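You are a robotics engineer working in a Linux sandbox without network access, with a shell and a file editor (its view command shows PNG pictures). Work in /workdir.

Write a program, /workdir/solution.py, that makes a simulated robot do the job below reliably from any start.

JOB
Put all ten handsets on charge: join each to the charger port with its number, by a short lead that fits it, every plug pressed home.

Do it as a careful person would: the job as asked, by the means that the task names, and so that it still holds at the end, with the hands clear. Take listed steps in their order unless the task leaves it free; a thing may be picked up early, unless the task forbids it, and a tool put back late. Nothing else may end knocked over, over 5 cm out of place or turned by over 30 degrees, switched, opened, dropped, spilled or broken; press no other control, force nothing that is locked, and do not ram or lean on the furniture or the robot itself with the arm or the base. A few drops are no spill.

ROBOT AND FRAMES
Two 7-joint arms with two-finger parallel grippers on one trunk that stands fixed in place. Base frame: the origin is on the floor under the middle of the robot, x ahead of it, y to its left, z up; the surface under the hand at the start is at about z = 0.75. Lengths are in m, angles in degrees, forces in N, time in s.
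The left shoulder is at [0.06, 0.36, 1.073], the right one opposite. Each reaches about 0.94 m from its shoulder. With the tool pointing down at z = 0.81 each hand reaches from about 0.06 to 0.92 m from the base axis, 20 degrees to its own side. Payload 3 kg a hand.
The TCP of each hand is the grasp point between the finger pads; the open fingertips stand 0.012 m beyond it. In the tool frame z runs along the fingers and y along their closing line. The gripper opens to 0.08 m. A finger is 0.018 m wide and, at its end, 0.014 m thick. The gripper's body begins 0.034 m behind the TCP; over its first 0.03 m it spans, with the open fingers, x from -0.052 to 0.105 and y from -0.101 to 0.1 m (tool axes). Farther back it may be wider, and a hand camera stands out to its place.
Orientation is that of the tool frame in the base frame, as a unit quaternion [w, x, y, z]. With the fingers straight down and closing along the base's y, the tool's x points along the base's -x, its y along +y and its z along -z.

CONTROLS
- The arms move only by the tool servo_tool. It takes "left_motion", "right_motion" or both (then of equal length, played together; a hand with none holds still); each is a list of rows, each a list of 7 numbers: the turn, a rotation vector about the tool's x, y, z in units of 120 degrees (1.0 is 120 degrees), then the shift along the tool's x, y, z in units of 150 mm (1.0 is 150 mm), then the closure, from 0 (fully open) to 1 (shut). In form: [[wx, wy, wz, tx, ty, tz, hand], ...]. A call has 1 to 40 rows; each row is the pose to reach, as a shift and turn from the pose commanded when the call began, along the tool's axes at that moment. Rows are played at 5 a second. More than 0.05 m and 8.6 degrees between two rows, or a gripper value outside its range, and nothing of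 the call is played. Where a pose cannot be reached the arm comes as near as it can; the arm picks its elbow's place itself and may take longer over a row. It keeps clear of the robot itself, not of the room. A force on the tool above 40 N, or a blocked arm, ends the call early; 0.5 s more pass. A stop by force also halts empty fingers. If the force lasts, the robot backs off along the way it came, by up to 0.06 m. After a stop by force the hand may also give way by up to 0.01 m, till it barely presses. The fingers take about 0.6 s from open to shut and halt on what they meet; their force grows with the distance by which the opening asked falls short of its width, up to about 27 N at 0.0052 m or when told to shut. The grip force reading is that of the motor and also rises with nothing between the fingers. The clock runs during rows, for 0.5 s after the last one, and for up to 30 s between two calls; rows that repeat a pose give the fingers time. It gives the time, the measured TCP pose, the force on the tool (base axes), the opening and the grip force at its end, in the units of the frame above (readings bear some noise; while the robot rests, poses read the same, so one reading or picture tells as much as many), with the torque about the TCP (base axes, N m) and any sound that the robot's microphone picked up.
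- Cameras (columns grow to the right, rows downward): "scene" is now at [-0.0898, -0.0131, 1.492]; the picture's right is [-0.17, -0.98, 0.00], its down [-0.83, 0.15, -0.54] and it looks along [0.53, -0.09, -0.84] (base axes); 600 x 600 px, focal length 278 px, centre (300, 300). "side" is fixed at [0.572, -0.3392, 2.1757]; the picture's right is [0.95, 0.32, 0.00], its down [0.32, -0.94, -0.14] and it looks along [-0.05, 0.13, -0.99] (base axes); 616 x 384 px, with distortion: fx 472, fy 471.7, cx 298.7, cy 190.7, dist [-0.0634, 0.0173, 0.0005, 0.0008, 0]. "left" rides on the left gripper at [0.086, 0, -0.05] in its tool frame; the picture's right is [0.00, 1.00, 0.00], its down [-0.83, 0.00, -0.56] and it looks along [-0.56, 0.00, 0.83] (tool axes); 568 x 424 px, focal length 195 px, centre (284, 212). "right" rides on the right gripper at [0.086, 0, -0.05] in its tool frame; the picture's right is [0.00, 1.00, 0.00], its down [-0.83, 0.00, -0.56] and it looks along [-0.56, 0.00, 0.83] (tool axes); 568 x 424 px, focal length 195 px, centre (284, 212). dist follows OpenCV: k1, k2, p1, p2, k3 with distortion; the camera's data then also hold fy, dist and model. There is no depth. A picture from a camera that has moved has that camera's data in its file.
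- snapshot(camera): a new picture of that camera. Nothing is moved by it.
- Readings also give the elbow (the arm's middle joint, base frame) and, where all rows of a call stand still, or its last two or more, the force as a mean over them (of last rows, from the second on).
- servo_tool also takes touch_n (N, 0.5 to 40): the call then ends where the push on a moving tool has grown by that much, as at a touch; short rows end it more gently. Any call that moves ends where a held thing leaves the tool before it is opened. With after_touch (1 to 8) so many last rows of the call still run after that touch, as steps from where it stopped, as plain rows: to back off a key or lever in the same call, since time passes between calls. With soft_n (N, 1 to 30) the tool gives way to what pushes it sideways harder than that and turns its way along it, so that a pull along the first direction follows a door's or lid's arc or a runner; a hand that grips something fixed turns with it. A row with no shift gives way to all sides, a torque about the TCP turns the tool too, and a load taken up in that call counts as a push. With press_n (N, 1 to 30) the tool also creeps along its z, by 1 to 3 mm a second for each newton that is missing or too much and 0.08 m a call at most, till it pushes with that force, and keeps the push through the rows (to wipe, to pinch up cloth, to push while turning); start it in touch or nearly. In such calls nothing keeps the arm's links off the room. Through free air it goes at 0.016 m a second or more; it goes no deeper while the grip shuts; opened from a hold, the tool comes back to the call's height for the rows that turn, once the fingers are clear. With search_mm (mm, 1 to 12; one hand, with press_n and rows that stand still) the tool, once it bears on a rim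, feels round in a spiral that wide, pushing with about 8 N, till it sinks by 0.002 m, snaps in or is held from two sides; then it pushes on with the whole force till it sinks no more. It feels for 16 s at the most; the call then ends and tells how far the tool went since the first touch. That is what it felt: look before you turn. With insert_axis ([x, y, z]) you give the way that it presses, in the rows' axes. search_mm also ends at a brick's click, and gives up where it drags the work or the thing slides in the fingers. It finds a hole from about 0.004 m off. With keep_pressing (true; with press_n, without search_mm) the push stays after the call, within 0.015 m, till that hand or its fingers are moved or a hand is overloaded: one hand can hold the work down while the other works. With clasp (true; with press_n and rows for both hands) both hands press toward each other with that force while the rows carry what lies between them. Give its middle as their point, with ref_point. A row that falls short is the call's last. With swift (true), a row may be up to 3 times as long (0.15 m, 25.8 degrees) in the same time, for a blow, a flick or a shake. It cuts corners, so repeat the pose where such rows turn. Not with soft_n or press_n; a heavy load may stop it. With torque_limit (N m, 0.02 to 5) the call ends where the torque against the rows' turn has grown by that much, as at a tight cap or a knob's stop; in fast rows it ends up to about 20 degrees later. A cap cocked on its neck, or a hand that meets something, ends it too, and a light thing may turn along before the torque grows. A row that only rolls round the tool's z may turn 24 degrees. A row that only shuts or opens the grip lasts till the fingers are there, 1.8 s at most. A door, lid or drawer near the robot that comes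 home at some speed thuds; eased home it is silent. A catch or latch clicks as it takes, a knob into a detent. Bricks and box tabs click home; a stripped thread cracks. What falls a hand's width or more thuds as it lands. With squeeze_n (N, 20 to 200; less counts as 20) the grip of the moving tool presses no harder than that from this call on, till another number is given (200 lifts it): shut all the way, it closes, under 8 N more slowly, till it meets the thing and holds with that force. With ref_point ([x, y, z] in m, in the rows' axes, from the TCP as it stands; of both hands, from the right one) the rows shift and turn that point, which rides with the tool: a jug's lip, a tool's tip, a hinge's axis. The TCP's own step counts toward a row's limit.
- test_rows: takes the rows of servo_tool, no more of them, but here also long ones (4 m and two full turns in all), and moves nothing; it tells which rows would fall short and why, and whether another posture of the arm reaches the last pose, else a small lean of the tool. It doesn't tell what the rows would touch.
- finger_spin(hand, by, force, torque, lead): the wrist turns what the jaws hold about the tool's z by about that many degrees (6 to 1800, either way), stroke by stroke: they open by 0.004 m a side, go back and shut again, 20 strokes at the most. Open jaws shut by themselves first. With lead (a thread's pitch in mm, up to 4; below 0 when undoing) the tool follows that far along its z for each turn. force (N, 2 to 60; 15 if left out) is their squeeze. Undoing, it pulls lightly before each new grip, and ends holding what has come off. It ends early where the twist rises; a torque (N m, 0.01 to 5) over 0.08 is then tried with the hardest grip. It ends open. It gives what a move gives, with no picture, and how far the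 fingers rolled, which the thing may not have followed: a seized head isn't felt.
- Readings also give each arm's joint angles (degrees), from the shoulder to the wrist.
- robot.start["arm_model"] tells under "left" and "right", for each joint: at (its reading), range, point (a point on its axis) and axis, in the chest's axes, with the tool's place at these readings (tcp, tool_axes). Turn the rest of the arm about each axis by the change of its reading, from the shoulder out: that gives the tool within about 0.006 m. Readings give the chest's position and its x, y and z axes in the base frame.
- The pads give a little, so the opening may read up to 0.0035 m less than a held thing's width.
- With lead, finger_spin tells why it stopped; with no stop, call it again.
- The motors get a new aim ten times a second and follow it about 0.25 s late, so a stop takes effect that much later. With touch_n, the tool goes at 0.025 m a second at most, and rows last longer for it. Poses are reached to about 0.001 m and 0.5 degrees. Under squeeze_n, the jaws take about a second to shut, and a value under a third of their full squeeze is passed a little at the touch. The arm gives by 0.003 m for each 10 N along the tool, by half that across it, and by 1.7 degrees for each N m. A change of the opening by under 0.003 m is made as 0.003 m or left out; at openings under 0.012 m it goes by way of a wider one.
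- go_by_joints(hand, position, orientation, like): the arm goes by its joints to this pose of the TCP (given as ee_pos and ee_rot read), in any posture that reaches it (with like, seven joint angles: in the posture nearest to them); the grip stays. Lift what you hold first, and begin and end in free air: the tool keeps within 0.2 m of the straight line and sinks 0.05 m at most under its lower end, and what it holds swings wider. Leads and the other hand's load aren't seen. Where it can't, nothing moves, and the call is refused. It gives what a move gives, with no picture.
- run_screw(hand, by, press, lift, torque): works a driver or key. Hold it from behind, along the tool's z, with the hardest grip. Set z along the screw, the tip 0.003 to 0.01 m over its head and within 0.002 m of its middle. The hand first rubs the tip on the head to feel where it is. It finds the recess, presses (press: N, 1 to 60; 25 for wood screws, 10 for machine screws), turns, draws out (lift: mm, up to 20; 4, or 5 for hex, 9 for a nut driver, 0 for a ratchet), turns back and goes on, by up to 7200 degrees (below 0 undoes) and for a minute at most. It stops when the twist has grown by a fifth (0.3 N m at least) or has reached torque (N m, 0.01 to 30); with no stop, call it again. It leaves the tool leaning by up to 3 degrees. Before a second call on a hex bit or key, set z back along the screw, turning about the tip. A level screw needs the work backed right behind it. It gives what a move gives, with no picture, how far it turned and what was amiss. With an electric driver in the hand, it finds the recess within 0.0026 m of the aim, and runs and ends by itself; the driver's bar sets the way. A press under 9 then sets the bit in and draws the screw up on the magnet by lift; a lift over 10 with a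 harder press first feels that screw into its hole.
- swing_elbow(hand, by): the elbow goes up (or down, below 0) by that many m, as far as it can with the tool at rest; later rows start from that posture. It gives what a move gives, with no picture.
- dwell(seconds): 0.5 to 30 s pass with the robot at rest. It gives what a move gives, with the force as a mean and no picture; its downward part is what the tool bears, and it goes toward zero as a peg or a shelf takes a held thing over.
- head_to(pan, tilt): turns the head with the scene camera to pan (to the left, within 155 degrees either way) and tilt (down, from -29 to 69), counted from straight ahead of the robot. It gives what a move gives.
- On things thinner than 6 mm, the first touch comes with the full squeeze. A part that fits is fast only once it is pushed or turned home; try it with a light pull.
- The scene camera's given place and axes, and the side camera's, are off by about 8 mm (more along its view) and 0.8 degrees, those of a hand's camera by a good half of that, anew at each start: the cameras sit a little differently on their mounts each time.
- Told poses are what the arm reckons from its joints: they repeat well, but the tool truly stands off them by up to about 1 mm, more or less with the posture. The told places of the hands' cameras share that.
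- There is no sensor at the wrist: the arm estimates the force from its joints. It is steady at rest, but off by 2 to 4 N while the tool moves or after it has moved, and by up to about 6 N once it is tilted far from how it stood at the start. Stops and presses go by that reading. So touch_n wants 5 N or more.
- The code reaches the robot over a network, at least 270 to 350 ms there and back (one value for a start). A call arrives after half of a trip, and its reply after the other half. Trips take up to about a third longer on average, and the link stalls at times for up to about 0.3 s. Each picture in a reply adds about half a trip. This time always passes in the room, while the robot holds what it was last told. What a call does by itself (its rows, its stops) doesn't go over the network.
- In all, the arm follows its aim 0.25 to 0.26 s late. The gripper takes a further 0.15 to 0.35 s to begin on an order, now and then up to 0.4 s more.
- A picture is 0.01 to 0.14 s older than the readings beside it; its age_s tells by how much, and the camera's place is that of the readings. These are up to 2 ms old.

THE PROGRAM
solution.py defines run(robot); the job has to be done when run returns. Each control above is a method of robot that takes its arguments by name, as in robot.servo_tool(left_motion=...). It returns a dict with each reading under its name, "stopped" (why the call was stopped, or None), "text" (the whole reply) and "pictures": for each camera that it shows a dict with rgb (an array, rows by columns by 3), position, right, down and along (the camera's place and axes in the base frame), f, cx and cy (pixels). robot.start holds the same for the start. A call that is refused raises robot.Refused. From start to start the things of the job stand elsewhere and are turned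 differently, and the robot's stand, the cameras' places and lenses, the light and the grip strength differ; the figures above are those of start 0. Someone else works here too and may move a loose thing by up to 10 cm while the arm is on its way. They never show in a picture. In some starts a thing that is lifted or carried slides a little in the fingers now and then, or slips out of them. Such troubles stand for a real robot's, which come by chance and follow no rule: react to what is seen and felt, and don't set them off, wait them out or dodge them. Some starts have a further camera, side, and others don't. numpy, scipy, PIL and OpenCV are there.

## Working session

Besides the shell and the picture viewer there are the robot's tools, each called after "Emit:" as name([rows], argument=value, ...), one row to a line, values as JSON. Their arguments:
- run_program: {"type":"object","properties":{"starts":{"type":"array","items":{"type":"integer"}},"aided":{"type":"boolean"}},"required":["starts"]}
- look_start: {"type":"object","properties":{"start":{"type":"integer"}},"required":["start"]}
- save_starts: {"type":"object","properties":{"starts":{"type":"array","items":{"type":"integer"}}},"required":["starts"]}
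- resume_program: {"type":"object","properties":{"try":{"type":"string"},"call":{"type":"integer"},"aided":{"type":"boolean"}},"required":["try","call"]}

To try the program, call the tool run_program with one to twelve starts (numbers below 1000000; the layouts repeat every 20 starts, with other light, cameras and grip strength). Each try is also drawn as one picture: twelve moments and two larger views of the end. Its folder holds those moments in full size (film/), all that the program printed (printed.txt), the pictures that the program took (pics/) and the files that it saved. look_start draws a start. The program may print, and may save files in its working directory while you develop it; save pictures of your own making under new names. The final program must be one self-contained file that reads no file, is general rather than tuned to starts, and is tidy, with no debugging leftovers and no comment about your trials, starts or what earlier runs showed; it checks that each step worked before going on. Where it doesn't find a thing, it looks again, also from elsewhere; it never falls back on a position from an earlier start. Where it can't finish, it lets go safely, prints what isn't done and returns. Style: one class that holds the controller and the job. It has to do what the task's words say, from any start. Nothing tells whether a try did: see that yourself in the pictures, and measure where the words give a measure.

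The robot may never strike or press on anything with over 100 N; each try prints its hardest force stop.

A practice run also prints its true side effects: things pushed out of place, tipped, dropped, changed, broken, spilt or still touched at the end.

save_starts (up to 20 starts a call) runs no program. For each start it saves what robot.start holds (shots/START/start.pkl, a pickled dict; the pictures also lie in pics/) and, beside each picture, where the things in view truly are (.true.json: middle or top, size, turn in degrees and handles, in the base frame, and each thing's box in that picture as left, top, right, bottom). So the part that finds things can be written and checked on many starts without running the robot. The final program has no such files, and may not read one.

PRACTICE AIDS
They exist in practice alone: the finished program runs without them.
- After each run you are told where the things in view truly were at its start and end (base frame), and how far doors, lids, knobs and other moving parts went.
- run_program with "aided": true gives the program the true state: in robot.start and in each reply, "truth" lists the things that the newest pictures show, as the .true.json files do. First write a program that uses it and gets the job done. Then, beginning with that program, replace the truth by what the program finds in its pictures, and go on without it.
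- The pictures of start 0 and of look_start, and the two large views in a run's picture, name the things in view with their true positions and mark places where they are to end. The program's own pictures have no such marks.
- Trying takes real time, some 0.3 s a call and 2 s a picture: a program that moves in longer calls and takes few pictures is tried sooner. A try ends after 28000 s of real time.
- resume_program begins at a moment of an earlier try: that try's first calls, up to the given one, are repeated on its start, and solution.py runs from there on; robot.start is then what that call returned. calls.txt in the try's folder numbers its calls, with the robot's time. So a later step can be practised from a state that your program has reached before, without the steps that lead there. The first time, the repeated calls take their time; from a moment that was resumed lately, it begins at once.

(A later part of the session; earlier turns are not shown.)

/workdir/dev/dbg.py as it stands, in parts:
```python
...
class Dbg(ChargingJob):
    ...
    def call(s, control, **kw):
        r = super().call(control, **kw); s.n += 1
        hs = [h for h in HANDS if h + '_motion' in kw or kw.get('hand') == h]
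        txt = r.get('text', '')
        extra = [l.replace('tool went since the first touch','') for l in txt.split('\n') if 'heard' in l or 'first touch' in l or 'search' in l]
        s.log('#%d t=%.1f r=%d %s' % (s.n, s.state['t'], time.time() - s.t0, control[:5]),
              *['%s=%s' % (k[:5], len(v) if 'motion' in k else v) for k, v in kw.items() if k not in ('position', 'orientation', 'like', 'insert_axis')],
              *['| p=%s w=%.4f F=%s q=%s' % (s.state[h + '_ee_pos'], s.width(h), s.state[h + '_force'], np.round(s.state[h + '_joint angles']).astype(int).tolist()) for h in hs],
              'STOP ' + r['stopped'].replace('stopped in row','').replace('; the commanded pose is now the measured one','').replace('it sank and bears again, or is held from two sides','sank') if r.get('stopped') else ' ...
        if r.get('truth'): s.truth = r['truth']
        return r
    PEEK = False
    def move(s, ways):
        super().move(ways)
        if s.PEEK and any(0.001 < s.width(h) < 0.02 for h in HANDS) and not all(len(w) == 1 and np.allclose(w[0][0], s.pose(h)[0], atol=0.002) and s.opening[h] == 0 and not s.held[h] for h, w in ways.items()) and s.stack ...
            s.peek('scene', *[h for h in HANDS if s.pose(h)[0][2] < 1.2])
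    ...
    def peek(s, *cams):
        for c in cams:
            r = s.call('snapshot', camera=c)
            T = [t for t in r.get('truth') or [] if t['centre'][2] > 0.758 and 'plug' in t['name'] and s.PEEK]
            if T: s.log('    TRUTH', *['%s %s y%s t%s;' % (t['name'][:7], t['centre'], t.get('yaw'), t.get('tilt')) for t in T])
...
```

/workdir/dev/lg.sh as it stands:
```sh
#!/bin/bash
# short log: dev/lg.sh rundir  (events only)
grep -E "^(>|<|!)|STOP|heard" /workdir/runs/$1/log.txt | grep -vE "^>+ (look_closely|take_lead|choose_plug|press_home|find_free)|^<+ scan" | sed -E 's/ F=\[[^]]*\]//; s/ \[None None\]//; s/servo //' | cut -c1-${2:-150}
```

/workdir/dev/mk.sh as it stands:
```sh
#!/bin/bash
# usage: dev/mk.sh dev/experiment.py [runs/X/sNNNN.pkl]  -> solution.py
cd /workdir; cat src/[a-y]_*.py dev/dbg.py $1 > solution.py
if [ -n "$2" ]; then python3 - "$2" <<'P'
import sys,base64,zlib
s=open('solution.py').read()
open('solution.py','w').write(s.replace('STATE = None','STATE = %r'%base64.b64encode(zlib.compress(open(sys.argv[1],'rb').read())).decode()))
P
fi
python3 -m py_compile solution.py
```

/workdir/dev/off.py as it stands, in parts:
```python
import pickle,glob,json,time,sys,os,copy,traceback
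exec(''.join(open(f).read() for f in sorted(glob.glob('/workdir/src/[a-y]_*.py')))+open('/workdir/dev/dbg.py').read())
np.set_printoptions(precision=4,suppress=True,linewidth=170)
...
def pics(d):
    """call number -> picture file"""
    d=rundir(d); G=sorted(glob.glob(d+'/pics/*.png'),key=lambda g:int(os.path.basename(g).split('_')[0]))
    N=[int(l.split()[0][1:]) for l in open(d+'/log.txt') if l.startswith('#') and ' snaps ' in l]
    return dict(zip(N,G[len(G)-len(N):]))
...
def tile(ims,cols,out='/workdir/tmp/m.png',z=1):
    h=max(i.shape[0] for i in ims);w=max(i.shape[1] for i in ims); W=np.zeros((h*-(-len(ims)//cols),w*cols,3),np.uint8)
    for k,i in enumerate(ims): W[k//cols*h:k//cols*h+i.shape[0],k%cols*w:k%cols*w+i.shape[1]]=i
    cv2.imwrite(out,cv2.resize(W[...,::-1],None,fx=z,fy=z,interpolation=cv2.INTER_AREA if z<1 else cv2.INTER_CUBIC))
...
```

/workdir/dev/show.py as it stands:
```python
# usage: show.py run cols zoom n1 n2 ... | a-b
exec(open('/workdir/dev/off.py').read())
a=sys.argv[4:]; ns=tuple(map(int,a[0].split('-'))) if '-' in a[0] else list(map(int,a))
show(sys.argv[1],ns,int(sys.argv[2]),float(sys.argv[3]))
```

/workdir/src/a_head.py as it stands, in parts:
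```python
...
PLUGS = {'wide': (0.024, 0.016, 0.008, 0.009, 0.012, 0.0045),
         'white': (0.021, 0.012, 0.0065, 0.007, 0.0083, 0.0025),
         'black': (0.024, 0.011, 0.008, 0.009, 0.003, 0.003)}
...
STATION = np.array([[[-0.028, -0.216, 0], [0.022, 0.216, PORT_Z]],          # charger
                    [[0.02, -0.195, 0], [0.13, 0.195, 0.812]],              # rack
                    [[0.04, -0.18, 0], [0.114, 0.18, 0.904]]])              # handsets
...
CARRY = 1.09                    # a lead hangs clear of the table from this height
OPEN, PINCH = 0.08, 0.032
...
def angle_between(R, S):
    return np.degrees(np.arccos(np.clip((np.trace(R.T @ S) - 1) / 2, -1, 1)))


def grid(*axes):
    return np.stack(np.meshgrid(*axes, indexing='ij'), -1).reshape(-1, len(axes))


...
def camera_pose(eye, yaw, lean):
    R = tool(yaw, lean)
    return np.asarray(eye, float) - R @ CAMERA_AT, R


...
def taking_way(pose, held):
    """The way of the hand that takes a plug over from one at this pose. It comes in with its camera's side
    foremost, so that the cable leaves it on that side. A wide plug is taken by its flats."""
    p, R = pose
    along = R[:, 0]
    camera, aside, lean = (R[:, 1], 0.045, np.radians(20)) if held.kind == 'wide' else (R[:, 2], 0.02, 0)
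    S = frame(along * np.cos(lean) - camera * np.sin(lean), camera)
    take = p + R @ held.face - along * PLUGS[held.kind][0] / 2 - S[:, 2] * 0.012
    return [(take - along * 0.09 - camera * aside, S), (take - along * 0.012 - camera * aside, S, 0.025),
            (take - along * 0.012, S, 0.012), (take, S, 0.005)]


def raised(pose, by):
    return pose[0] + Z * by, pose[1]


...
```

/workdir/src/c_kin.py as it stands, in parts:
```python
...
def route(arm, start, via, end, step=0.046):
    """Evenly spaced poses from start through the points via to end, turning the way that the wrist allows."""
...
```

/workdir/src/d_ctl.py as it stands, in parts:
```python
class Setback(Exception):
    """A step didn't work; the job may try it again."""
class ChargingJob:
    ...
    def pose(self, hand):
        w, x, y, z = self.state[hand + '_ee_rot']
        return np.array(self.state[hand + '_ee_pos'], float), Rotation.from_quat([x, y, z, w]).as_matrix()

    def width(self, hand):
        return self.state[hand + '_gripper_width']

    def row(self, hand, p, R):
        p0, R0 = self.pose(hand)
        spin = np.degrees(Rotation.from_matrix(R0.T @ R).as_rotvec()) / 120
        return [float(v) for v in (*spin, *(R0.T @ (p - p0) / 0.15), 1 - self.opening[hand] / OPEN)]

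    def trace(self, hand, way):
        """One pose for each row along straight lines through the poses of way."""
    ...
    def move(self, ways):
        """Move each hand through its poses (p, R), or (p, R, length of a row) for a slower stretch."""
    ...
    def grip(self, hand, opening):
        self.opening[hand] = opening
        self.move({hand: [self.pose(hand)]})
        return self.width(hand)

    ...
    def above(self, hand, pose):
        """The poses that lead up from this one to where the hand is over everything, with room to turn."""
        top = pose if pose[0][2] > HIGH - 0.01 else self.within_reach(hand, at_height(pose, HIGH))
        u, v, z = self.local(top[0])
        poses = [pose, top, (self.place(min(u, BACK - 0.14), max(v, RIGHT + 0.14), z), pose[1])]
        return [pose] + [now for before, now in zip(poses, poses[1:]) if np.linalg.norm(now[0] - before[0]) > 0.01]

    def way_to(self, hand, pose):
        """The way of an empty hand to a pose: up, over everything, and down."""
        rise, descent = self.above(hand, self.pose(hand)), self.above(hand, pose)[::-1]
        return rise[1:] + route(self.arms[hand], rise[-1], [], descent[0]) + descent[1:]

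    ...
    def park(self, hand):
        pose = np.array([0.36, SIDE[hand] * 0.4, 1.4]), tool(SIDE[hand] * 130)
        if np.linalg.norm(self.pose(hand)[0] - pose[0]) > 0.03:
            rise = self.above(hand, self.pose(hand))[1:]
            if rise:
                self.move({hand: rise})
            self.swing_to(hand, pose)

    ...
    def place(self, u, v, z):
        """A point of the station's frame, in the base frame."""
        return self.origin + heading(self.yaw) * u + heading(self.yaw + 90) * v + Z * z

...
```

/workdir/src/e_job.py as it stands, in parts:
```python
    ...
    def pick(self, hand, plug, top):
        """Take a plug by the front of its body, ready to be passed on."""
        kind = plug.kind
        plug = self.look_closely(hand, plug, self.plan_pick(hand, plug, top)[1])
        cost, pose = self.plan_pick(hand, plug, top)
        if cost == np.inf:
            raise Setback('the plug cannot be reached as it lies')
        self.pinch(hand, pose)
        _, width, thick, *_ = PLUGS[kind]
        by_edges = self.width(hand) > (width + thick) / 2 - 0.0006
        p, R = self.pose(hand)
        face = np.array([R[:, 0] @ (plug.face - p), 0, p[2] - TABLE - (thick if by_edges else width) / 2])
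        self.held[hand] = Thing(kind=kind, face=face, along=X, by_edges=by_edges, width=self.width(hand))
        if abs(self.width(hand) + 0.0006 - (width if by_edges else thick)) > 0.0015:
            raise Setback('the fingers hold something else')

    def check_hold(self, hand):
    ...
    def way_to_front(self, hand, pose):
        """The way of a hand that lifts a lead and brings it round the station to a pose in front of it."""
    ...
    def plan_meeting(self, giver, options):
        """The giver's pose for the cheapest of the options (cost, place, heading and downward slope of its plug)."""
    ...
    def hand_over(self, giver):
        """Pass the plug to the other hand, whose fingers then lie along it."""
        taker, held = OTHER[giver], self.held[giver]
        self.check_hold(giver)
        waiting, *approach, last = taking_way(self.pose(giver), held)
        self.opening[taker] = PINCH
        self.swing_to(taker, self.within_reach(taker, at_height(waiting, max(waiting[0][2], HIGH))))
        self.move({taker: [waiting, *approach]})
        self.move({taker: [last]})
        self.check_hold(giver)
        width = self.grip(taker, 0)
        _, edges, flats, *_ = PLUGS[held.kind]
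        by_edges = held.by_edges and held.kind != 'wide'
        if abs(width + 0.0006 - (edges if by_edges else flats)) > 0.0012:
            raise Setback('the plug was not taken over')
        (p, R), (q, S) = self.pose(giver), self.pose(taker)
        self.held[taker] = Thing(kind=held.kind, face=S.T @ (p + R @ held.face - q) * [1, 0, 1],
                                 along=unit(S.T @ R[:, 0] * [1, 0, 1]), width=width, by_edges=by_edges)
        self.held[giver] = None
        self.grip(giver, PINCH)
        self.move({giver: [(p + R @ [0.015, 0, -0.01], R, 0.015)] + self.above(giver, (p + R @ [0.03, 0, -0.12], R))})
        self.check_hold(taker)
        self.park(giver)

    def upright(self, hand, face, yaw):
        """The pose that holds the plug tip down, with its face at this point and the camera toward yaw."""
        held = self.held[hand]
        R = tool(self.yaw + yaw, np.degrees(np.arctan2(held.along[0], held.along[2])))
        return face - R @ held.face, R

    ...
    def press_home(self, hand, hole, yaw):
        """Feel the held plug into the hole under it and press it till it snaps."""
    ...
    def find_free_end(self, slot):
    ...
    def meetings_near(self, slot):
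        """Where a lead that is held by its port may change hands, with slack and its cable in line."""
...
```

```bash
cd /workdir && ls runs/015_start9/s*.pkl runs/015_start5/s*.pkl; sed -n '/#84 /,/#102 /p' runs/015_start9/log.txt | cut -c1-140 | grep -v snaps; sed -n '/#94 /,/#103 /p' runs/015_start5/log.txt | cut -c1-250 | grep -v snaps; python3 - <<'E'
exec(open('/workdir/dev/off.py').read())
P=pics('015_start9'); Q=pics('015_start5')
k=[n for n in Q if 90<n<104]; print(k)
ims=[cv2.imread(P[102])[40:400,150:450,::-1],cv2.imread(P[107])[0:180,180:400,::-1]]+[cv2.imread(Q[n])[...,::-1] for n in k[:2]]
ims[0]=cv2.resize(ims[0],None,fx=2,fy=2,interpolation=cv2.INTER_CUBIC); ims[1]=cv2.resize(ims[1],None,fx=2.7,fy=2.7,interpolation=cv2.INTER_CUBIC)
ims[2]=cv2.resize(ims[2][40:400,150:450],None,fx=2,fy=2,interpolation=cv2.INTER_CUBIC);ims[3]=cv2.resize(ims[3][0:180,180:400],None,fx=2.7,fy=2.7,interpolation=cv2.INTER_CUBIC)
tile([np.uint8(255*(i/255.)**0.7) for i in (ims[0],ims[1],ims[2])],3)
E
```

```text
runs/015_start5/s0024.pkl
runs/015_start5/s0040.pkl
runs/015_start5/s0079.pkl
runs/015_start5/s0103.pkl
runs/015_start5/s0164.pkl
runs/015_start5/s0173.pkl
runs/015_start5/s0182.pkl
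runs/015_start5/s0191.pkl
runs/015_start9/s0024.pkl
runs/015_start9/s0046.pkl
runs/015_start9/s0085.pkl
runs/015_start9/s0108.pkl
runs/015_start9/s0165.pkl
runs/015_start9/s0187.pkl
runs/015_start9/s0196.pkl
runs/015_start9/s0219.pkl
runs/015_start9/s0253.pkl
runs/015_start9/s0275.pkl
#84 t=203.1 r=208 servo left_=1 | p=[0.4272, -0.2862, 0.8014] w=0.0242 F=[1.5, -0.6, -0.3] q=[36, 60, 38, 80, -66, 55, 99] 
#85 t=205.7 r=212 servo left_=9 | p=[0.357, -0.2879, 0.9885] w=0.0242 F=[0.3, -1.3, -0.9] q=[33, 40, 48, 88, -54, 67, 96] 
> plug_in_small [<slot 9>]
>> find_free_end [<slot 9>]
#86 t=208.8 r=213 servo left_=11 | p=[0.3741, -0.1862, 0.9541] w=0.0242 F=[0.7, -0.1, 1.4] q=[7, 46, 61, 96, -23, 70, 72] 
<< find_free_end <b black 0.83 (0.2429,-0.1993) 183 c27> [None None]
>> pick [left <b black 0.83 (0.2429,-0.1993) 183 c27> 0.900]
>>> look_closely [left <b black 0.83 (0.2429,-0.1993) 183 c27> [[ 0.241  -0.1994  0.763 ] R(yaw -176 z [ 0.  0. -1.])]]
#88 t=212.9 r=218 servo left_=11 | p=[0.2418, -0.2002, 0.8377] w=0.0322 F=[0.3, -0.4, 0.9] q=[24, 40, 49, 116, -45, 44, 105] 
<<< look_closely <b black 0.80 (0.2428,-0.1992) 184 c9> [None None]
#90 t=215.3 r=220 servo left_=4 | p=[0.2411, -0.1987, 0.774] w=0.0322 F=[-0.7, 0.2, 0.3] q=[30, 47, 42, 114, -50, 39, 108] 
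#91 t=217.0 r=221 servo left_=4 | p=[0.241, -0.199, 0.7633] w=0.0322 F=[0.3, 0.0, 0.3] q=[30, 48, 41, 113, -51, 38, 108] 
#92 t=218.4 r=222 servo left_=1 | p=[0.241, -0.199, 0.7633] w=0.0102 F=[0.2, 0.1, 0.2] q=[30, 48, 41, 113, -51, 38, 108] 
<< pick None [<held black face [-0.0018  0.      0.0093] w 0.0102> None]
#93 t=222.2 r=228 servo left_=14 | p=[0.3691, -0.2099, 0.9451] w=0.0102 F=[0.1, 1.0, -0.8] q=[17, 28, 40, 116, -113, 8, 96] 
>> hand_over [left]
#94 t=225.1 r=233 go_by hand=right | p=[0.4071, -0.2735, 1.0602] w=0.0322 F=[0.9, 0.0, -1.8] q=[5, -18, -10, 142, 33, 86, -136] 
#95 t=227.4 r=236 servo right=7 | p=[0.3862, -0.2394, 0.9646] w=0.0322 F=[-0.9, 1.3, -1.5] q=[8, -11, -7, 151, 40, 71, -142] 
#96 t=228.8 r=237 servo right=3 | p=[0.3817, -0.2307, 0.9569] w=0.0322 F=[0.1, 0.0, -2.3] q=[9, -11, -6, 152, 41, 69, -143] 
#97 t=230.2 r=239 servo right=1 | p=[0.3813, -0.2313, 0.957] w=0.0102 F=[-1.8, -0.8, -2.2] q=[9, -11, -6, 152, 41, 69, -143] 
#98 t=231.7 r=241 servo left_=1 | p=[0.3685, -0.2097, 0.9451] w=0.0322 F=[0.3, 0.3, -1.6] q=[17, 28, 40, 116, -113, 9, 97] 
#99 t=234.7 r=246 servo left_=7 | p=[0.3152, -0.1176, 1.0585] w=0.0322 F=[0.4, 1.0, -1.2] q=[57, -8, -4, 147, -47, -6, 42] 
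#100 t=238.7 r=252 go_by hand=left | p=[0.3598, 0.3997, 1.3998] w=0.0322 F=[0.5, 0.1, -0.6] q=[-5, -34, -2, 101, -1, 113, -56] 
<< hand_over None [None <held black face [ 0.0002 -0.      0.0246] w 0.0102>]
#101 t=243.1 r=261 servo right=18 | p=[0.5077, -0.2851, 0.9493] w=0.0102 F=[-0.1, 0.6, -1.1] q=[-15, -5, 25, 144, 4, 41, 6] 
>> press_home [right [ 0.5075 -0.2852  0.874 ] 180]
#94 t=221.1 r=230 go_by hand=left | p=[0.3604, 0.3999, 1.3998] w=0.0322 F=[1.0, -0.6, -0.3] q=[-4, -34, -2, 101, -1, 113, -56] 
<< hand_over None [None <held black face [0.0007 0.     0.0243] w 0.0104>]
#95 t=225.5 r=238 servo right=18 | p=[0.5086, -0.2855, 0.9498] w=0.0104 F=[-2.5, -1.3, -0.7] q=[-15, -6, 25, 145, 3, 40, 7] 
>> press_home [right [ 0.5074 -0.2861  0.874 ] 180]
#97 t=228.2 r=244 servo right=7 | p=[0.5077, -0.2861, 0.9114] w=0.0104 F=[-2.6, -1.2, -1.1] q=[-15, 0, 25, 146, 0, 34, 9] 
#98 t=246.3 r=286 servo right=10 press=16 searc=5 | p=[0.5101, -0.2879, 0.8988] w=0.0104 F=[-0.8, -1.4, 4.0] q=[-15, 2, 24, 146, -1, 32, 10]  the right : [0.0019, -0.0022, -0.0035]
#99 t=249.1 r=292 servo right=10 press=24 soft_=5 | p=[0.5108, -0.2874, 0.8964] w=0.0104 F=[-6.3, -2.1, 25.3] q=[-15, 2, 24, 146, -2, 31, 10]  heard: snap
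#100 t=251.4 r=297 servo right=1 | p=[0.5115, -0.2877, 0.897] w=0.0218 F=[-1.9, -3.1, -1.0] q=[-15, 2, 24, 146, -2, 31, 10] 
#101 t=253.9 r=301 servo right=8 | p=[0.565, -0.2876, 1.01] w=0.0244 F=[-1.7, 1.2, -0.9] q=[-14, -2, 22, 131, 2, 51, 7] 
[96, 102, 103]
```

View /workdir/tmp/m.png

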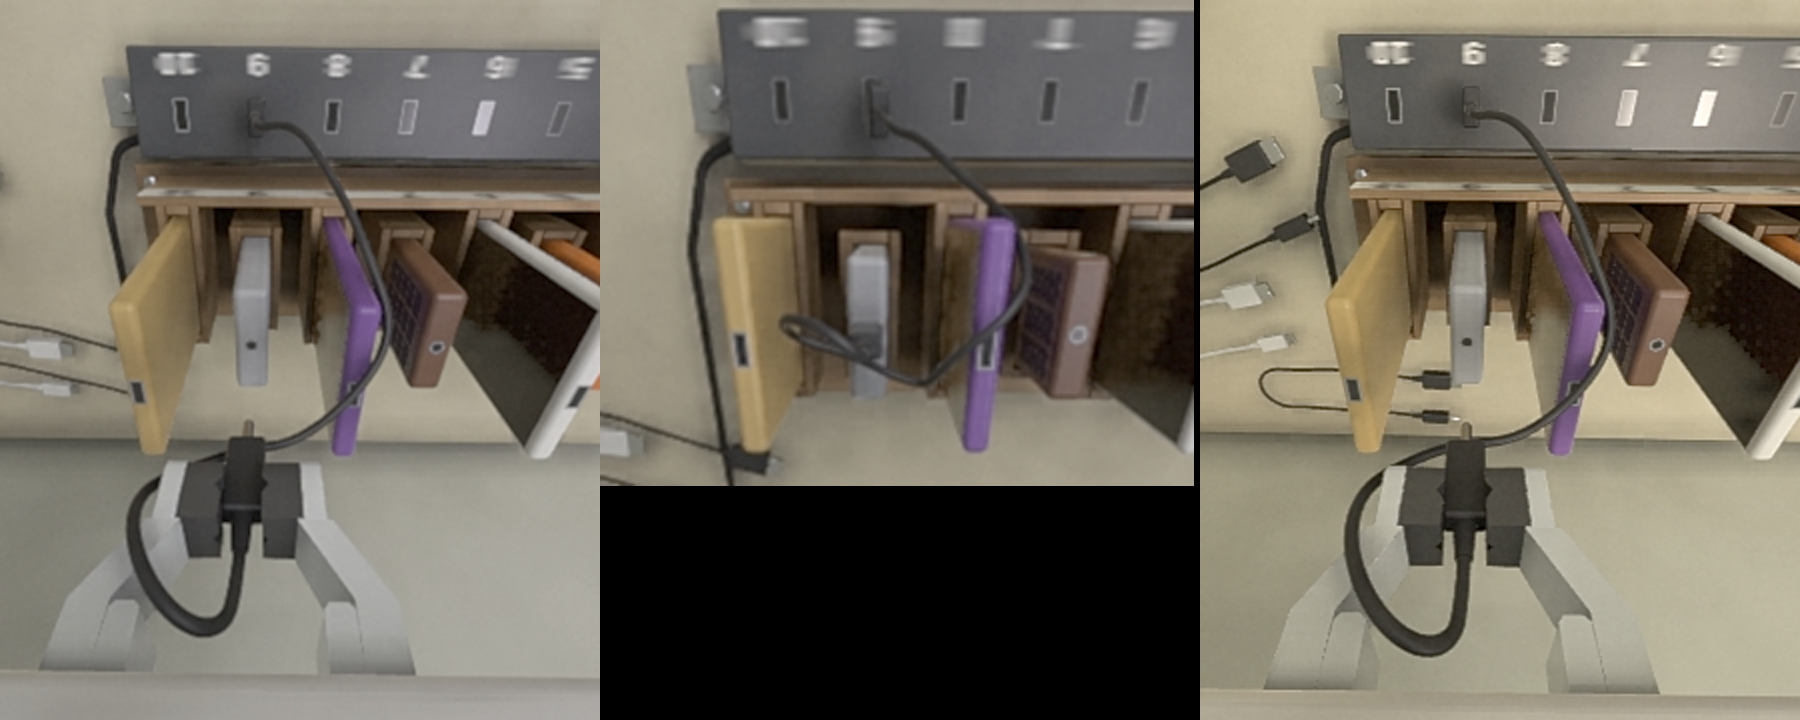

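```bash
cd /workdir && sed -n '/#55 /,/#67 /p' runs/015_start0/log.txt | cut -c1-130; ls runs/015_start0/s*.pkl; cat > dev/x1.py <<'E'

STATE = None
PSI = 0
def run(robot):
    import base64, zlib
    j = Dbg(robot)
    vars(j).update(pickle.loads(zlib.decompress(base64.b64decode(STATE))))
    try:
        slot = j.slots[8]; v = slot.v; slot.ends_in = 0
        j.opening = {'left': 0, 'right': PINCH}
        j.held['left'] = Thing(kind='wide', face=np.array([0.0039, 0, 0.0227]), along=np.array([0.342, 0, 0.94]), width=j.width('left'), by_edges=False)
        arm = j.arms['left']; U = lambda u, dv, z, yaw: j.upright('left', j.place(u, v + dv, z), yaw)
        if PSI == 0: P = [U(-0.17, 0.23, 1.04, 0), U(-0.17, 0.14, 0.97, 10), U(-0.1, 0.05, 0.88, 110), U(-0.04, 0.01, 0.82, 180)]
        else: P = [U(-0.09, 0.23, 1.04, 180), U(-0.09, 0.14, 0.97, 180), U(-0.07, 0.05, 0.88, 180), U(-0.04, 0.01, 0.82, 180)]
        j.move({'left': route(arm, j.pose('left'), [], P[0], 0.03)}); j.peek('left')
        for a, b in zip(P, P[1:]):
            j.move({'left': route(arm, a, [], b, 0.025)}); j.peek('left')
        j.move({'left': [(*j.upright('left', slot.port + Z * 0.02, 180), 0.015)]})
        j.press_home('left', slot.port, 180)
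        slot.ends_in, j.held['left'] = 1, None
        j.grip('left', 0.024)
        p, R = j.pose('left')
        j.move({'left': [(p - R[:, 2] * 0.04, R, 0.015), (p - R[:, 2] * 0.2, R, 0.03)]})
        try: j.pick('left', j.find_free_end(slot), 0.9)
        except Setback as e: print(e)
        start = raised(j.pose('left'), 0.04)
        meeting = j.plan_meeting('left', j.meetings_near(slot))
        j.move({'left': [(*start, 0.015)] + route(arm, start, [], meeting, 0.03)})
        j.hand_over('left')
        arm = j.arms['right']
        over = j.upright('right', j.place(-0.02, v + 0.03, 0.945), 270)
        j.move({'right': route(arm, j.pose('right'), [], over, 0.03)}); j.peek('right')
        j.move({'right': [(*j.upright('right', np.r_[slot.socket[:2], 0.945], 270), 0.03)]}); j.peek('right')
        j.move({'left': j.way_to('left', camera_pose(j.place(-0.14, v + 0.2, 1.0), -45, -50))})
        for yaw in (270, 225, 180, 135, 95):
            j.move({'right': route(arm, j.pose('right'), [], j.upright('right', np.r_[slot.socket[:2], 0.925], yaw), 0.03)}); j.peek('right', 'left')
    except Exception:
        traceback.print_exc(limit=-2)
        j.peek('left', 'right', 'scene')
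E
dev/mk.sh dev/x1.py runs/015_start0/s0066.pkl
```

```text
#55 t=135.6 r=125 servo left_=3 | p=[0.3873, 0.0163, 1.0776] w=0.0322 F=[0.3, -1.5, -1.4] q=[67, -24, -12, 155, 71, 2, -8] 
#56 t=137.3 r=129 servo left_=1 | p=[0.3871, 0.0159, 1.0778] w=0.0074 F=[0.3, -1.4, 0.9] q=[67, -24, -12, 155, 71, 2, -8] 
#57 t=138.8 r=131 servo right=1 | p=[0.3922, -0.0083, 1.0649] w=0.0322 F=[-0.6, 1.0, 0.7] q=[22, -20, 18, 147, 70, 42, -101] 
#58 t=140.8 r=135 servo right=5 | p=[0.3929, -0.1149, 1.1285] w=0.0322 F=[0.8, 1.1, 0.7] q=[14, -35, 8, 151, 56, 60, -98] 
#59 t=143.2 r=139 go_by hand=right | p=[0.3597, -0.4004, 1.4002] w=0.0322 F=[0.3, 1.0, 0.6] q=[-5, -34, -2, 101, -1, 113, -56] 
<< hand_over None [<held wide face [0.0036 0.     0.0243] w 0.0074> None]
#60 t=145.3 r=143 servo left_=6 | p=[0.3876, -0.0764, 1.0445] w=0.0074 F=[0.8, 0.2, 0.5] q=[7, -5, 49, 130, -18, 43, 69] 
#61 t=149.2 r=149 servo left_=15 | p=[0.4762, -0.2358, 0.8221] w=0.0074 F=[1.1, -4.1, 0.9] q=[31, 52, 33, 88, -60, 48, 94] 
>> press_home [left [ 0.4817 -0.2364  0.779 ] 180]
#62 t=149.2 r=150 snaps camer=left 
#63 t=151.1 r=153 servo left_=2 | p=[0.4779, -0.2359, 0.8165] w=0.0074 F=[1.2, -5.2, 1.3] q=[32, 53, 32, 88, -60, 48, 93] 
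#64 t=156.1 r=161 servo left_=10 press=16 searc=5 | p=[0.4767, -0.2366, 0.8003] w=0.0074 F=[1.6, -4.0, -0.9] q=[33, 54, 31, 87, -6
#65 t=157.5 r=163 servo left_=1 | p=[0.4766, -0.2366, 0.8002] w=0.0245 F=[1.1, -4.2, -2.1] q=[33, 54, 31, 87, -61, 47, 94] 
#66 t=160.2 r=166 servo left_=9 | p=[0.4076, -0.2371, 0.9864] w=0.0245 F=[2.6, -3.2, -1.5] q=[28, 32, 42, 97, -48, 59, 90] 
> plug_in_small [<slot 9>]
>> find_free_end [<slot 9>]
#67 t=163.4 r=167 servo left_=11 | p=[0.4241, -0.1367, 0.9547] w=0.0245 F=[1.5, -2.2, 0.3] q=[6, 38, 52, 99, -13, 69, 61] 
runs/015_start0/s0024.pkl
runs/015_start0/s0066.pkl
runs/015_start0/s0078.pkl
runs/015_start0/s0090.pkl
runs/015_start0/s0102.pkl
```

```bash
cd /workdir && cat > dev/ed.py <<'E'
def sub(f,a,b):
    f='/workdir/src/'+{'a':'a_head','b':'b_vision','c':'c_kin','d':'d_ctl','e':'e_job','z':'z_run'}[f]+'.py'
    s=open(f).read(); assert s.count(a)==1,(s.count(a),f,a); open(f,'w').write(s.replace(a,b))
def put(f,name,new):
    """replace the def called name (method or function) by new text"""
    import re
    f='/workdir/src/'+{'a':'a_head','b':'b_vision','c':'c_kin','d':'d_ctl','e':'e_job','z':'z_run'}[f]+'.py'
    s=open(f).read(); m=re.search(r'^( *)def %s\('%name,s,re.M); assert m,name
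    ind=m.group(1); n=re.search(r'^ {0,%d}\S'%len(ind),s[m.end():].split('\n',1)[1],re.M)
    start=m.start(); base=m.end()+s[m.end():].index('\n')+1
    end=base+n.start() if n else len(s)
    gap=('\n' if ind else '\n\n') if n else ''
    open(f,'w').write(s[:start]+(new.strip('\n')+'\n'+gap if new.strip() else '')+s[end:])
E
python3 - <<'E'
exec(open('/workdir/dev/ed.py').read())
put('d','move','''
    def move(self, ways, strict=True):
        """Move each hand through its poses (p, R), or (p, R, length of a row) for a slower stretch."""
        traces = {hand: self.trace(hand, way) for hand, way in ways.items()}
        length = max(map(len, traces.values()))
        traces = {hand: poses + poses[-1:] * (length - len(poses)) for hand, poses in traces.items()}
        while length:
            count = min(length, 40)
            for hand, poses in traces.items():
                turned = [angle_between(self.pose(hand)[1], R) > 160 for _, R in poses[:count]]
                count = max(1, turned.index(True)) if any(turned) else count
            self.play({hand: poses[:count] for hand, poses in traces.items()})
            for hand, poses in traces.items():
                if not self.stands_at(hand, poses[count - 1]):
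                    self.play({hand: self.trace(hand, [(*poses[count - 1], 0.03)])[:40]})
                if not self.stands_at(hand, poses[count - 1]):
                    if strict:
                        raise Setback(f'the {hand} hand fell short of its aim')
                    return
            traces, length = {hand: poses[count:] for hand, poses in traces.items()}, length - count

    def play(self, traces):
        reply = self.call('servo_tool', **{hand + '_motion': [self.row(hand, *pose) for pose in poses]
                                           for hand, poses in traces.items()})
        if reply['stopped']:
            raise Setback(reply['stopped'])

    def stands_at(self, hand, pose):
        p, R = self.pose(hand)
        return np.linalg.norm(p - pose[0]) < 0.02 and angle_between(R, pose[1]) < 6
''')
sub('d',"self.move({hand: rise})","self.move({hand: rise}, strict=False)")
sub('e','''        if abs(self.width(hand) + 0.0006 - (width if by_edges else thick)) > 0.0015:
            raise Setback('the fingers hold something else')
''','''        if not holds(kind, self.width(hand), by_edges):
            raise Setback('the plug does not lie squarely in the fingers')
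''')
sub('e','''        _, edges, flats, *_ = PLUGS[held.kind]
        by_edges = held.by_edges and held.kind != 'wide'
        if abs(width + 0.0006 - (edges if by_edges else flats)) > 0.0012:
''','''        by_edges = held.by_edges and held.kind != 'wide'
        if not holds(held.kind, width, by_edges):
''')
sub('e','''        self.move({giver: [(p + R @ [0.015, 0, -0.01], R, 0.015)] + self.above(giver, (p + R @ [0.03, 0, -0.12], R))})
''','''        away = p + R @ [0.025, 0, -0.06], R
        self.move({giver: [(p + R @ [0.015, 0, -0.01], R, 0.015), away, raised(away, 0.08)]}, strict=False)
''')
sub('a','''def raised(pose, by):''','''def holds(kind, opening, by_edges):
    """Whether fingers at this opening can hold a plug by its edges or flats. A round pin may be rolled any way."""
    _, width, thick, *_ = PLUGS[kind]
    least, most = (thick, np.hypot(width, thick)) if kind == 'black' else (width if by_edges else thick,) * 2
    return least - 0.0016 < opening < most + 0.0004


def raised(pose, by):''')
s=open('/workdir/dev/dbg.py').read()
s=s.replace("def move(s, ways):\n        super().move(ways)","def move(s, ways, **k):\n        super().move(ways, **k)")
s=s.replace("if 'heard' in l or 'first touch' in l or 'search' in l]","if 'heard' in l or 'first touch' in l or 'search' in l or 'short' in l[:60] or 'reach' in l[:80]]")
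open('/workdir/dev/dbg.py','w').write(s)
E
dev/mk.sh dev/x1.py runs/015_start0/s0066.pkl; sed -n 55,64p runs/015_start0/calls.txt | cut -c1-100
```

```text
55 135.6 s servo_tool
56 137.3 s servo_tool
57 138.8 s servo_tool
58 140.8 s servo_tool
59 143.2 s go_by_joints
60 145.3 s servo_tool
61 149.2 s servo_tool
62 149.6 s snapshot
63 151.1 s servo_tool
64 156.1 s servo_tool
```

Emit:
resume_program(try="015_start0", call=59, aided=true)

```text
start 0: the program ran to its end; ended at 191 s after 24 calls; force stops 0; side effects: none; picture: runs/016_start0/film.png
truly, at the start (base frame, m): short white lead middle [0.637, 0.218, 0.752]; wide white plug middle [0.585, 0.145, 0.754], turned -2.0 degrees; narrow white plug middle [0.627, 0.15, 0.753], turned 107.0 degrees; short black lead middle [0.364, -0.5, 0.752]; wide black plug middle [0.348, -0.411, 0.754], turned 87.0 degrees; round-pin black plug middle [0.39, -0.414, 0.754], turned -109.0 degrees; short white lead middle [0.52, 0.238, 0.752]; wide white plug middle [0.5, 0.15, 0.754], turned -89.0 degrees; narrow white plug middle [0.542, 0.151, 0.753], turned 93.0 degrees; short white lead middle [0.38, 0.23, 0.756]; wide white plug middle [0.338, 0.153, 0.754], turned -105.0 degrees; narrow white plug middle [0.378, 0.142, 0.753], turned -79.0 degrees; short black lead middle [0.67, -0.495, 0.752]; wide black plug middle [0.67, -0.404, 0.754], turned 77.0 degrees; round-pin black plug middle [0.711, -0.414, 0.754], turned -118.0 degrees; short white lead middle [0.57, -0.426, 0.752]
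truly, at the end (base frame, m): short white lead middle [0.637, 0.218, 0.752]; wide white plug middle [0.585, 0.145, 0.754], turned -2.0 degrees; narrow white plug middle [0.627, 0.15, 0.753], turned 107.0 degrees; short black lead middle [0.403, -0.167, 0.788]; wide black plug middle [0.482, -0.236, 0.79], turned -90.0 degrees; round-pin black plug middle [0.269, -0.137, 0.742], turned 115.0 degrees; short white lead middle [0.52, 0.238, 0.752]; wide white plug middle [0.5, 0.15, 0.754], turned -89.0 degrees; narrow white plug middle [0.542, 0.151, 0.753], turned 93.0 degrees; short white lead middle [0.38, 0.23, 0.756]; wide white plug middle [0.338, 0.153, 0.754], turned -68.0 degrees; narrow white plug middle [0.378, 0.142, 0.753], turned -79.0 degrees; short black lead middle [0.67, -0.495, 0.752]; wide black plug middle [0.67, -0.404, 0.754], turned 77.0 degrees; round-pin black plug middle [0.711, -0.414, 0.754], turned -118.0 degrees; short white lead middle [0.57, -0.426, 0.752]
the free end was not found
Traceback (most recent call last):
  File "solution.py", line 1159, in run
    meeting = j.plan_meeting('left', j.meetings_near(slot))
  File "solution.py", line 892, in plan_meeting
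    pose = point - R @ held.face, R
                       ^^^^^^^^^
AttributeError: 'NoneType' object has no attribute 'face'
```

```bash
cd /workdir && grep -E "snaps" runs/016_start0/log.txt | awk '{printf "%s:%s ", $1, substr($5,7,1)}'; grep TRUTH runs/016_start0/log.txt | head -3; python3 dev/show.py 016_start0 3 0.8 1-18
```

```text
#3:l #5:l #7:l #9:l #11:l #17:l #19:l #21:l #22:l #23:r #24:s 
```

View /workdir/tmp/m.png

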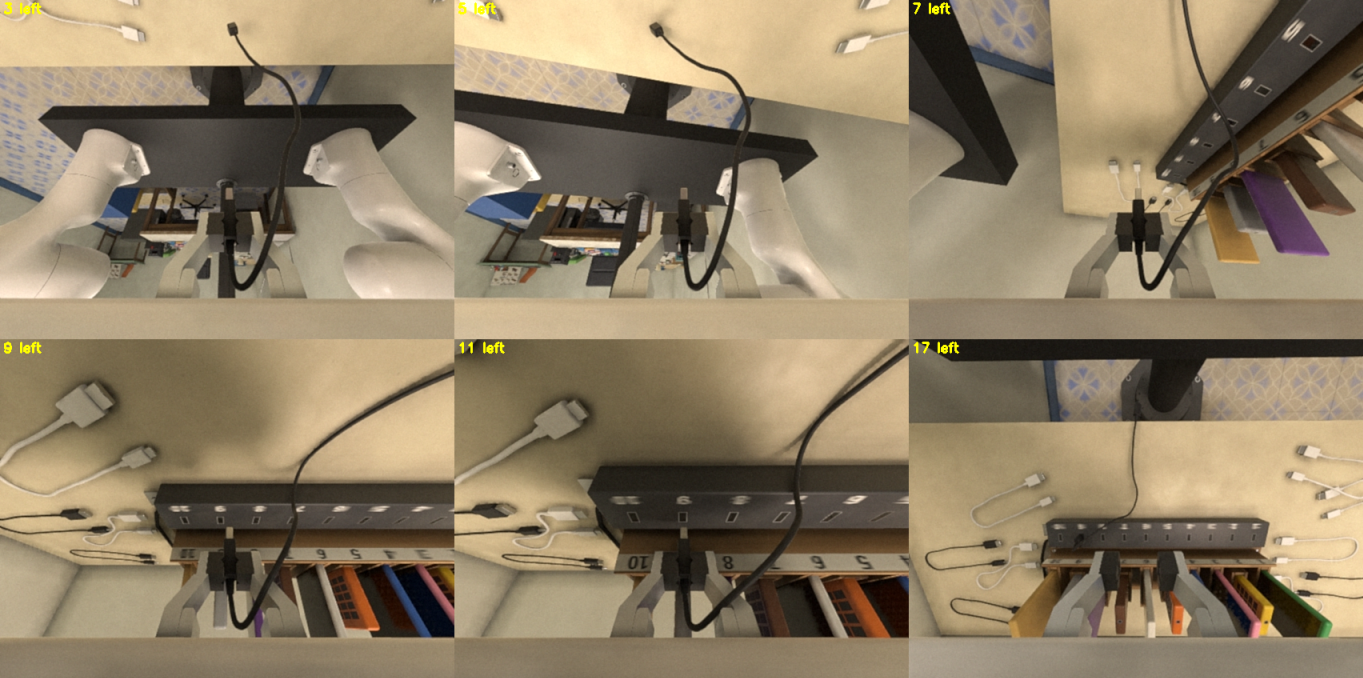

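```bash
cd /workdir && python3 - <<'E'
exec(open('/workdir/dev/ed.py').read())
sub('a','''    foremost, so that the cable leaves it on that side. A wide plug is taken by its flats."""''','''    foremost, so that the cable leaves it on that side. A wide plug is taken by its flats, with the kink of its
    cable bending away from the camera."""''')
sub('a',"(R[:, 1], 0.045, np.radians(20))","(-held.bend * R[:, 1], 0.045, np.radians(20))")
sub('a',"[[0.02, -0.195, 0], [0.13, 0.195, 0.812]]","[[0.03, -0.195, 0], [0.13, 0.195, 0.812]]")
E
sed -n '/#49 /,/#53 /p' runs/015_start0/log.txt | cut -c1-130
python3 - <<'E'
s=open('/workdir/dev/x1.py').read()
a=s.index("        j.opening = {"); b=s.index("        arm = j.arms['left']")
s=s[:a]+'''        j.opening = {'right': 0, 'left': PINCH}
        j.held = {'left': None, 'right': Thing(kind='wide', face=np.array([-0.002, 0, 0.009]), along=X, width=j.width('right'), by_edges=True, bend=1)}
        options = [(abs(u + 0.11) / 0.03 + abs(y) / 0.05, j.place(u, 0, CARRY - 0.03) * [1, 0, 1] + Y * y, 270, 45)
                   for u, y in grid([-0.13, -0.11, -0.09], [-0.06, -0.03, 0, 0.03])]
        j.move({'right': j.way_to_front('right', j.plan_meeting('right', options))})
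        j.hand_over('right'); j.peek('left')
'''+s[b:]
s=s.replace("PSI = 0","PSI = 180").replace("else: P = [U(-0.09, 0.23, 1.04, 180), U(-0.09, 0.14, 0.97, 180), U(-0.07, 0.05, 0.88, 180), U(-0.04, 0.01, 0.82, 180)]","else: P = [U(-0.09, 0.16, 1.04, 180), U(-0.04, 0.01, 0.82, 180)]")
open('/workdir/dev/x1.py','w').write(s)
E
dev/mk.sh dev/x1.py runs/015_start0/s0066.pkl
```

```text
#49 t=120.1 r=103 servo right=4 | p=[0.3474, -0.1589, 0.775] w=0.0319 F=[1.5, -0.3, 0.4] q=[16, 15, 11, 161, -32, 5, -39] 
#50 t=121.8 r=104 servo right=4 | p=[0.3463, -0.1591, 0.7627] w=0.0319 F=[1.5, -0.3, 1.0] q=[20, 18, 6, 160, -36, 3, -36] 
#51 t=123.3 r=105 servo right=1 | p=[0.3463, -0.1589, 0.7627] w=0.0152 F=[1.5, -0.1, 1.2] q=[21, 18, 6, 160, -35, 4, -36] 
<<< pick None [None <held wide face [-0.002   0.      0.0087] w 0.0152>]
#52 t=128.1 r=113 servo right=19 | p=[0.3915, -0.0083, 1.0656] w=0.0152 F=[0.2, -0.8, -0.1] q=[22, -20, 18, 147, 69, 42, -101] 
>> hand_over [right]
#53 t=131.4 r=119 go_by hand=left | p=[0.4321, 0.08, 1.1409] w=0.0322 F=[-0.9, -1.3, -0.1] q=[47, -33, -9, 154, 47, 19, 6] 
```

Emit:
resume_program(try="015_start0", call=51, aided=true)

```text
start 0: the program ran to its end; ended at 241 s after 57 calls; force stops 0; side effects: cs lead1 b is still touched; picture: runs/017_start0/film.png
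truly, at the start (base frame, m): short white lead middle [0.637, 0.218, 0.752]; wide white plug middle [0.585, 0.145, 0.754], turned -2.0 degrees; narrow white plug middle [0.627, 0.15, 0.753], turned 107.0 degrees; short black lead middle [0.364, -0.5, 0.752]; wide black plug middle [0.348, -0.411, 0.754], turned 87.0 degrees; round-pin black plug middle [0.39, -0.414, 0.754], turned -109.0 degrees; short white lead middle [0.52, 0.238, 0.752]; wide white plug middle [0.5, 0.15, 0.754], turned -89.0 degrees; narrow white plug middle [0.542, 0.151, 0.753], turned 93.0 degrees; short white lead middle [0.38, 0.23, 0.756]; wide white plug middle [0.338, 0.153, 0.754], turned -105.0 degrees; narrow white plug middle [0.378, 0.142, 0.753], turned -79.0 degrees; short black lead middle [0.67, -0.495, 0.752]; wide black plug middle [0.67, -0.404, 0.754], turned 77.0 degrees; round-pin black plug middle [0.711, -0.414, 0.754], turned -118.0 degrees; short white lead middle [0.57, -0.426, 0.752]
truly, at the end (base frame, m): short white lead middle [0.637, 0.218, 0.752]; wide white plug middle [0.585, 0.145, 0.754], turned -2.0 degrees; narrow white plug middle [0.627, 0.15, 0.753], turned 107.0 degrees; short black lead middle [0.504, -0.232, 0.909]; wide black plug middle [0.482, -0.236, 0.79], turned 90.0 degrees; round-pin black plug middle [0.558, -0.237, 0.935], turned -175.0 degrees; short white lead middle [0.52, 0.238, 0.752]; wide white plug middle [0.5, 0.15, 0.754], turned -89.0 degrees; narrow white plug middle [0.542, 0.151, 0.753], turned 93.0 degrees; short white lead middle [0.38, 0.23, 0.756]; wide white plug middle [0.338, 0.153, 0.754], turned -68.0 degrees; narrow white plug middle [0.378, 0.142, 0.753], turned -79.0 degrees; short black lead middle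 [0.67, -0.495, 0.752]; wide black plug middle [0.67, -0.404, 0.754], turned 77.0 degrees; round-pin black plug middle [0.711, -0.414, 0.754], turned -118.0 degrees; short white lead middle [0.57, -0.426, 0.752]
```

```bash
cd /workdir && grep -E "snaps" runs/017_start0/log.txt | awk '{printf "%s:%s ", $1, substr($5,7,1)}'; dev/lg.sh 017_start0 140; python3 dev/show.py 017_start0 4 0.8 1-80
```

```text
#9:l #12:l #14:l #16:l #22:l #24:l #38:r #40:r #44:r #45:l #47:r #48:l #50:r #51:l #53:r #54:l #56:r #57:l > hand_over [right]
< hand_over None [<held wide face [ 0.0038 -0.      0.024 ] w 0.0074> None]
#18 t=170.2 r=66 left_=10 press=16 searc=5 | p=[0.4761, -0.2358, 0.7996] w=0.0074 q=[36, 52, 26, 88, -61, 44, 97] STOP  10 (left hand): sank
< find_free_end <b black edge 0.84 (0.3896,-0.1593) 105 c30>
> pick [left <b black edge 0.84 (0.3896,-0.1593) 105 c30> 0.900]
<< look_closely <b black edge 0.90 (0.3879,-0.1598) 107 c6>
< pick None [<held black face [-0.0016  0.      0.0083] w 0.0071> None]
> hand_over [left]
< hand_over None [None <held black face [-0.0002  0.      0.0239] w 0.0071>]
```

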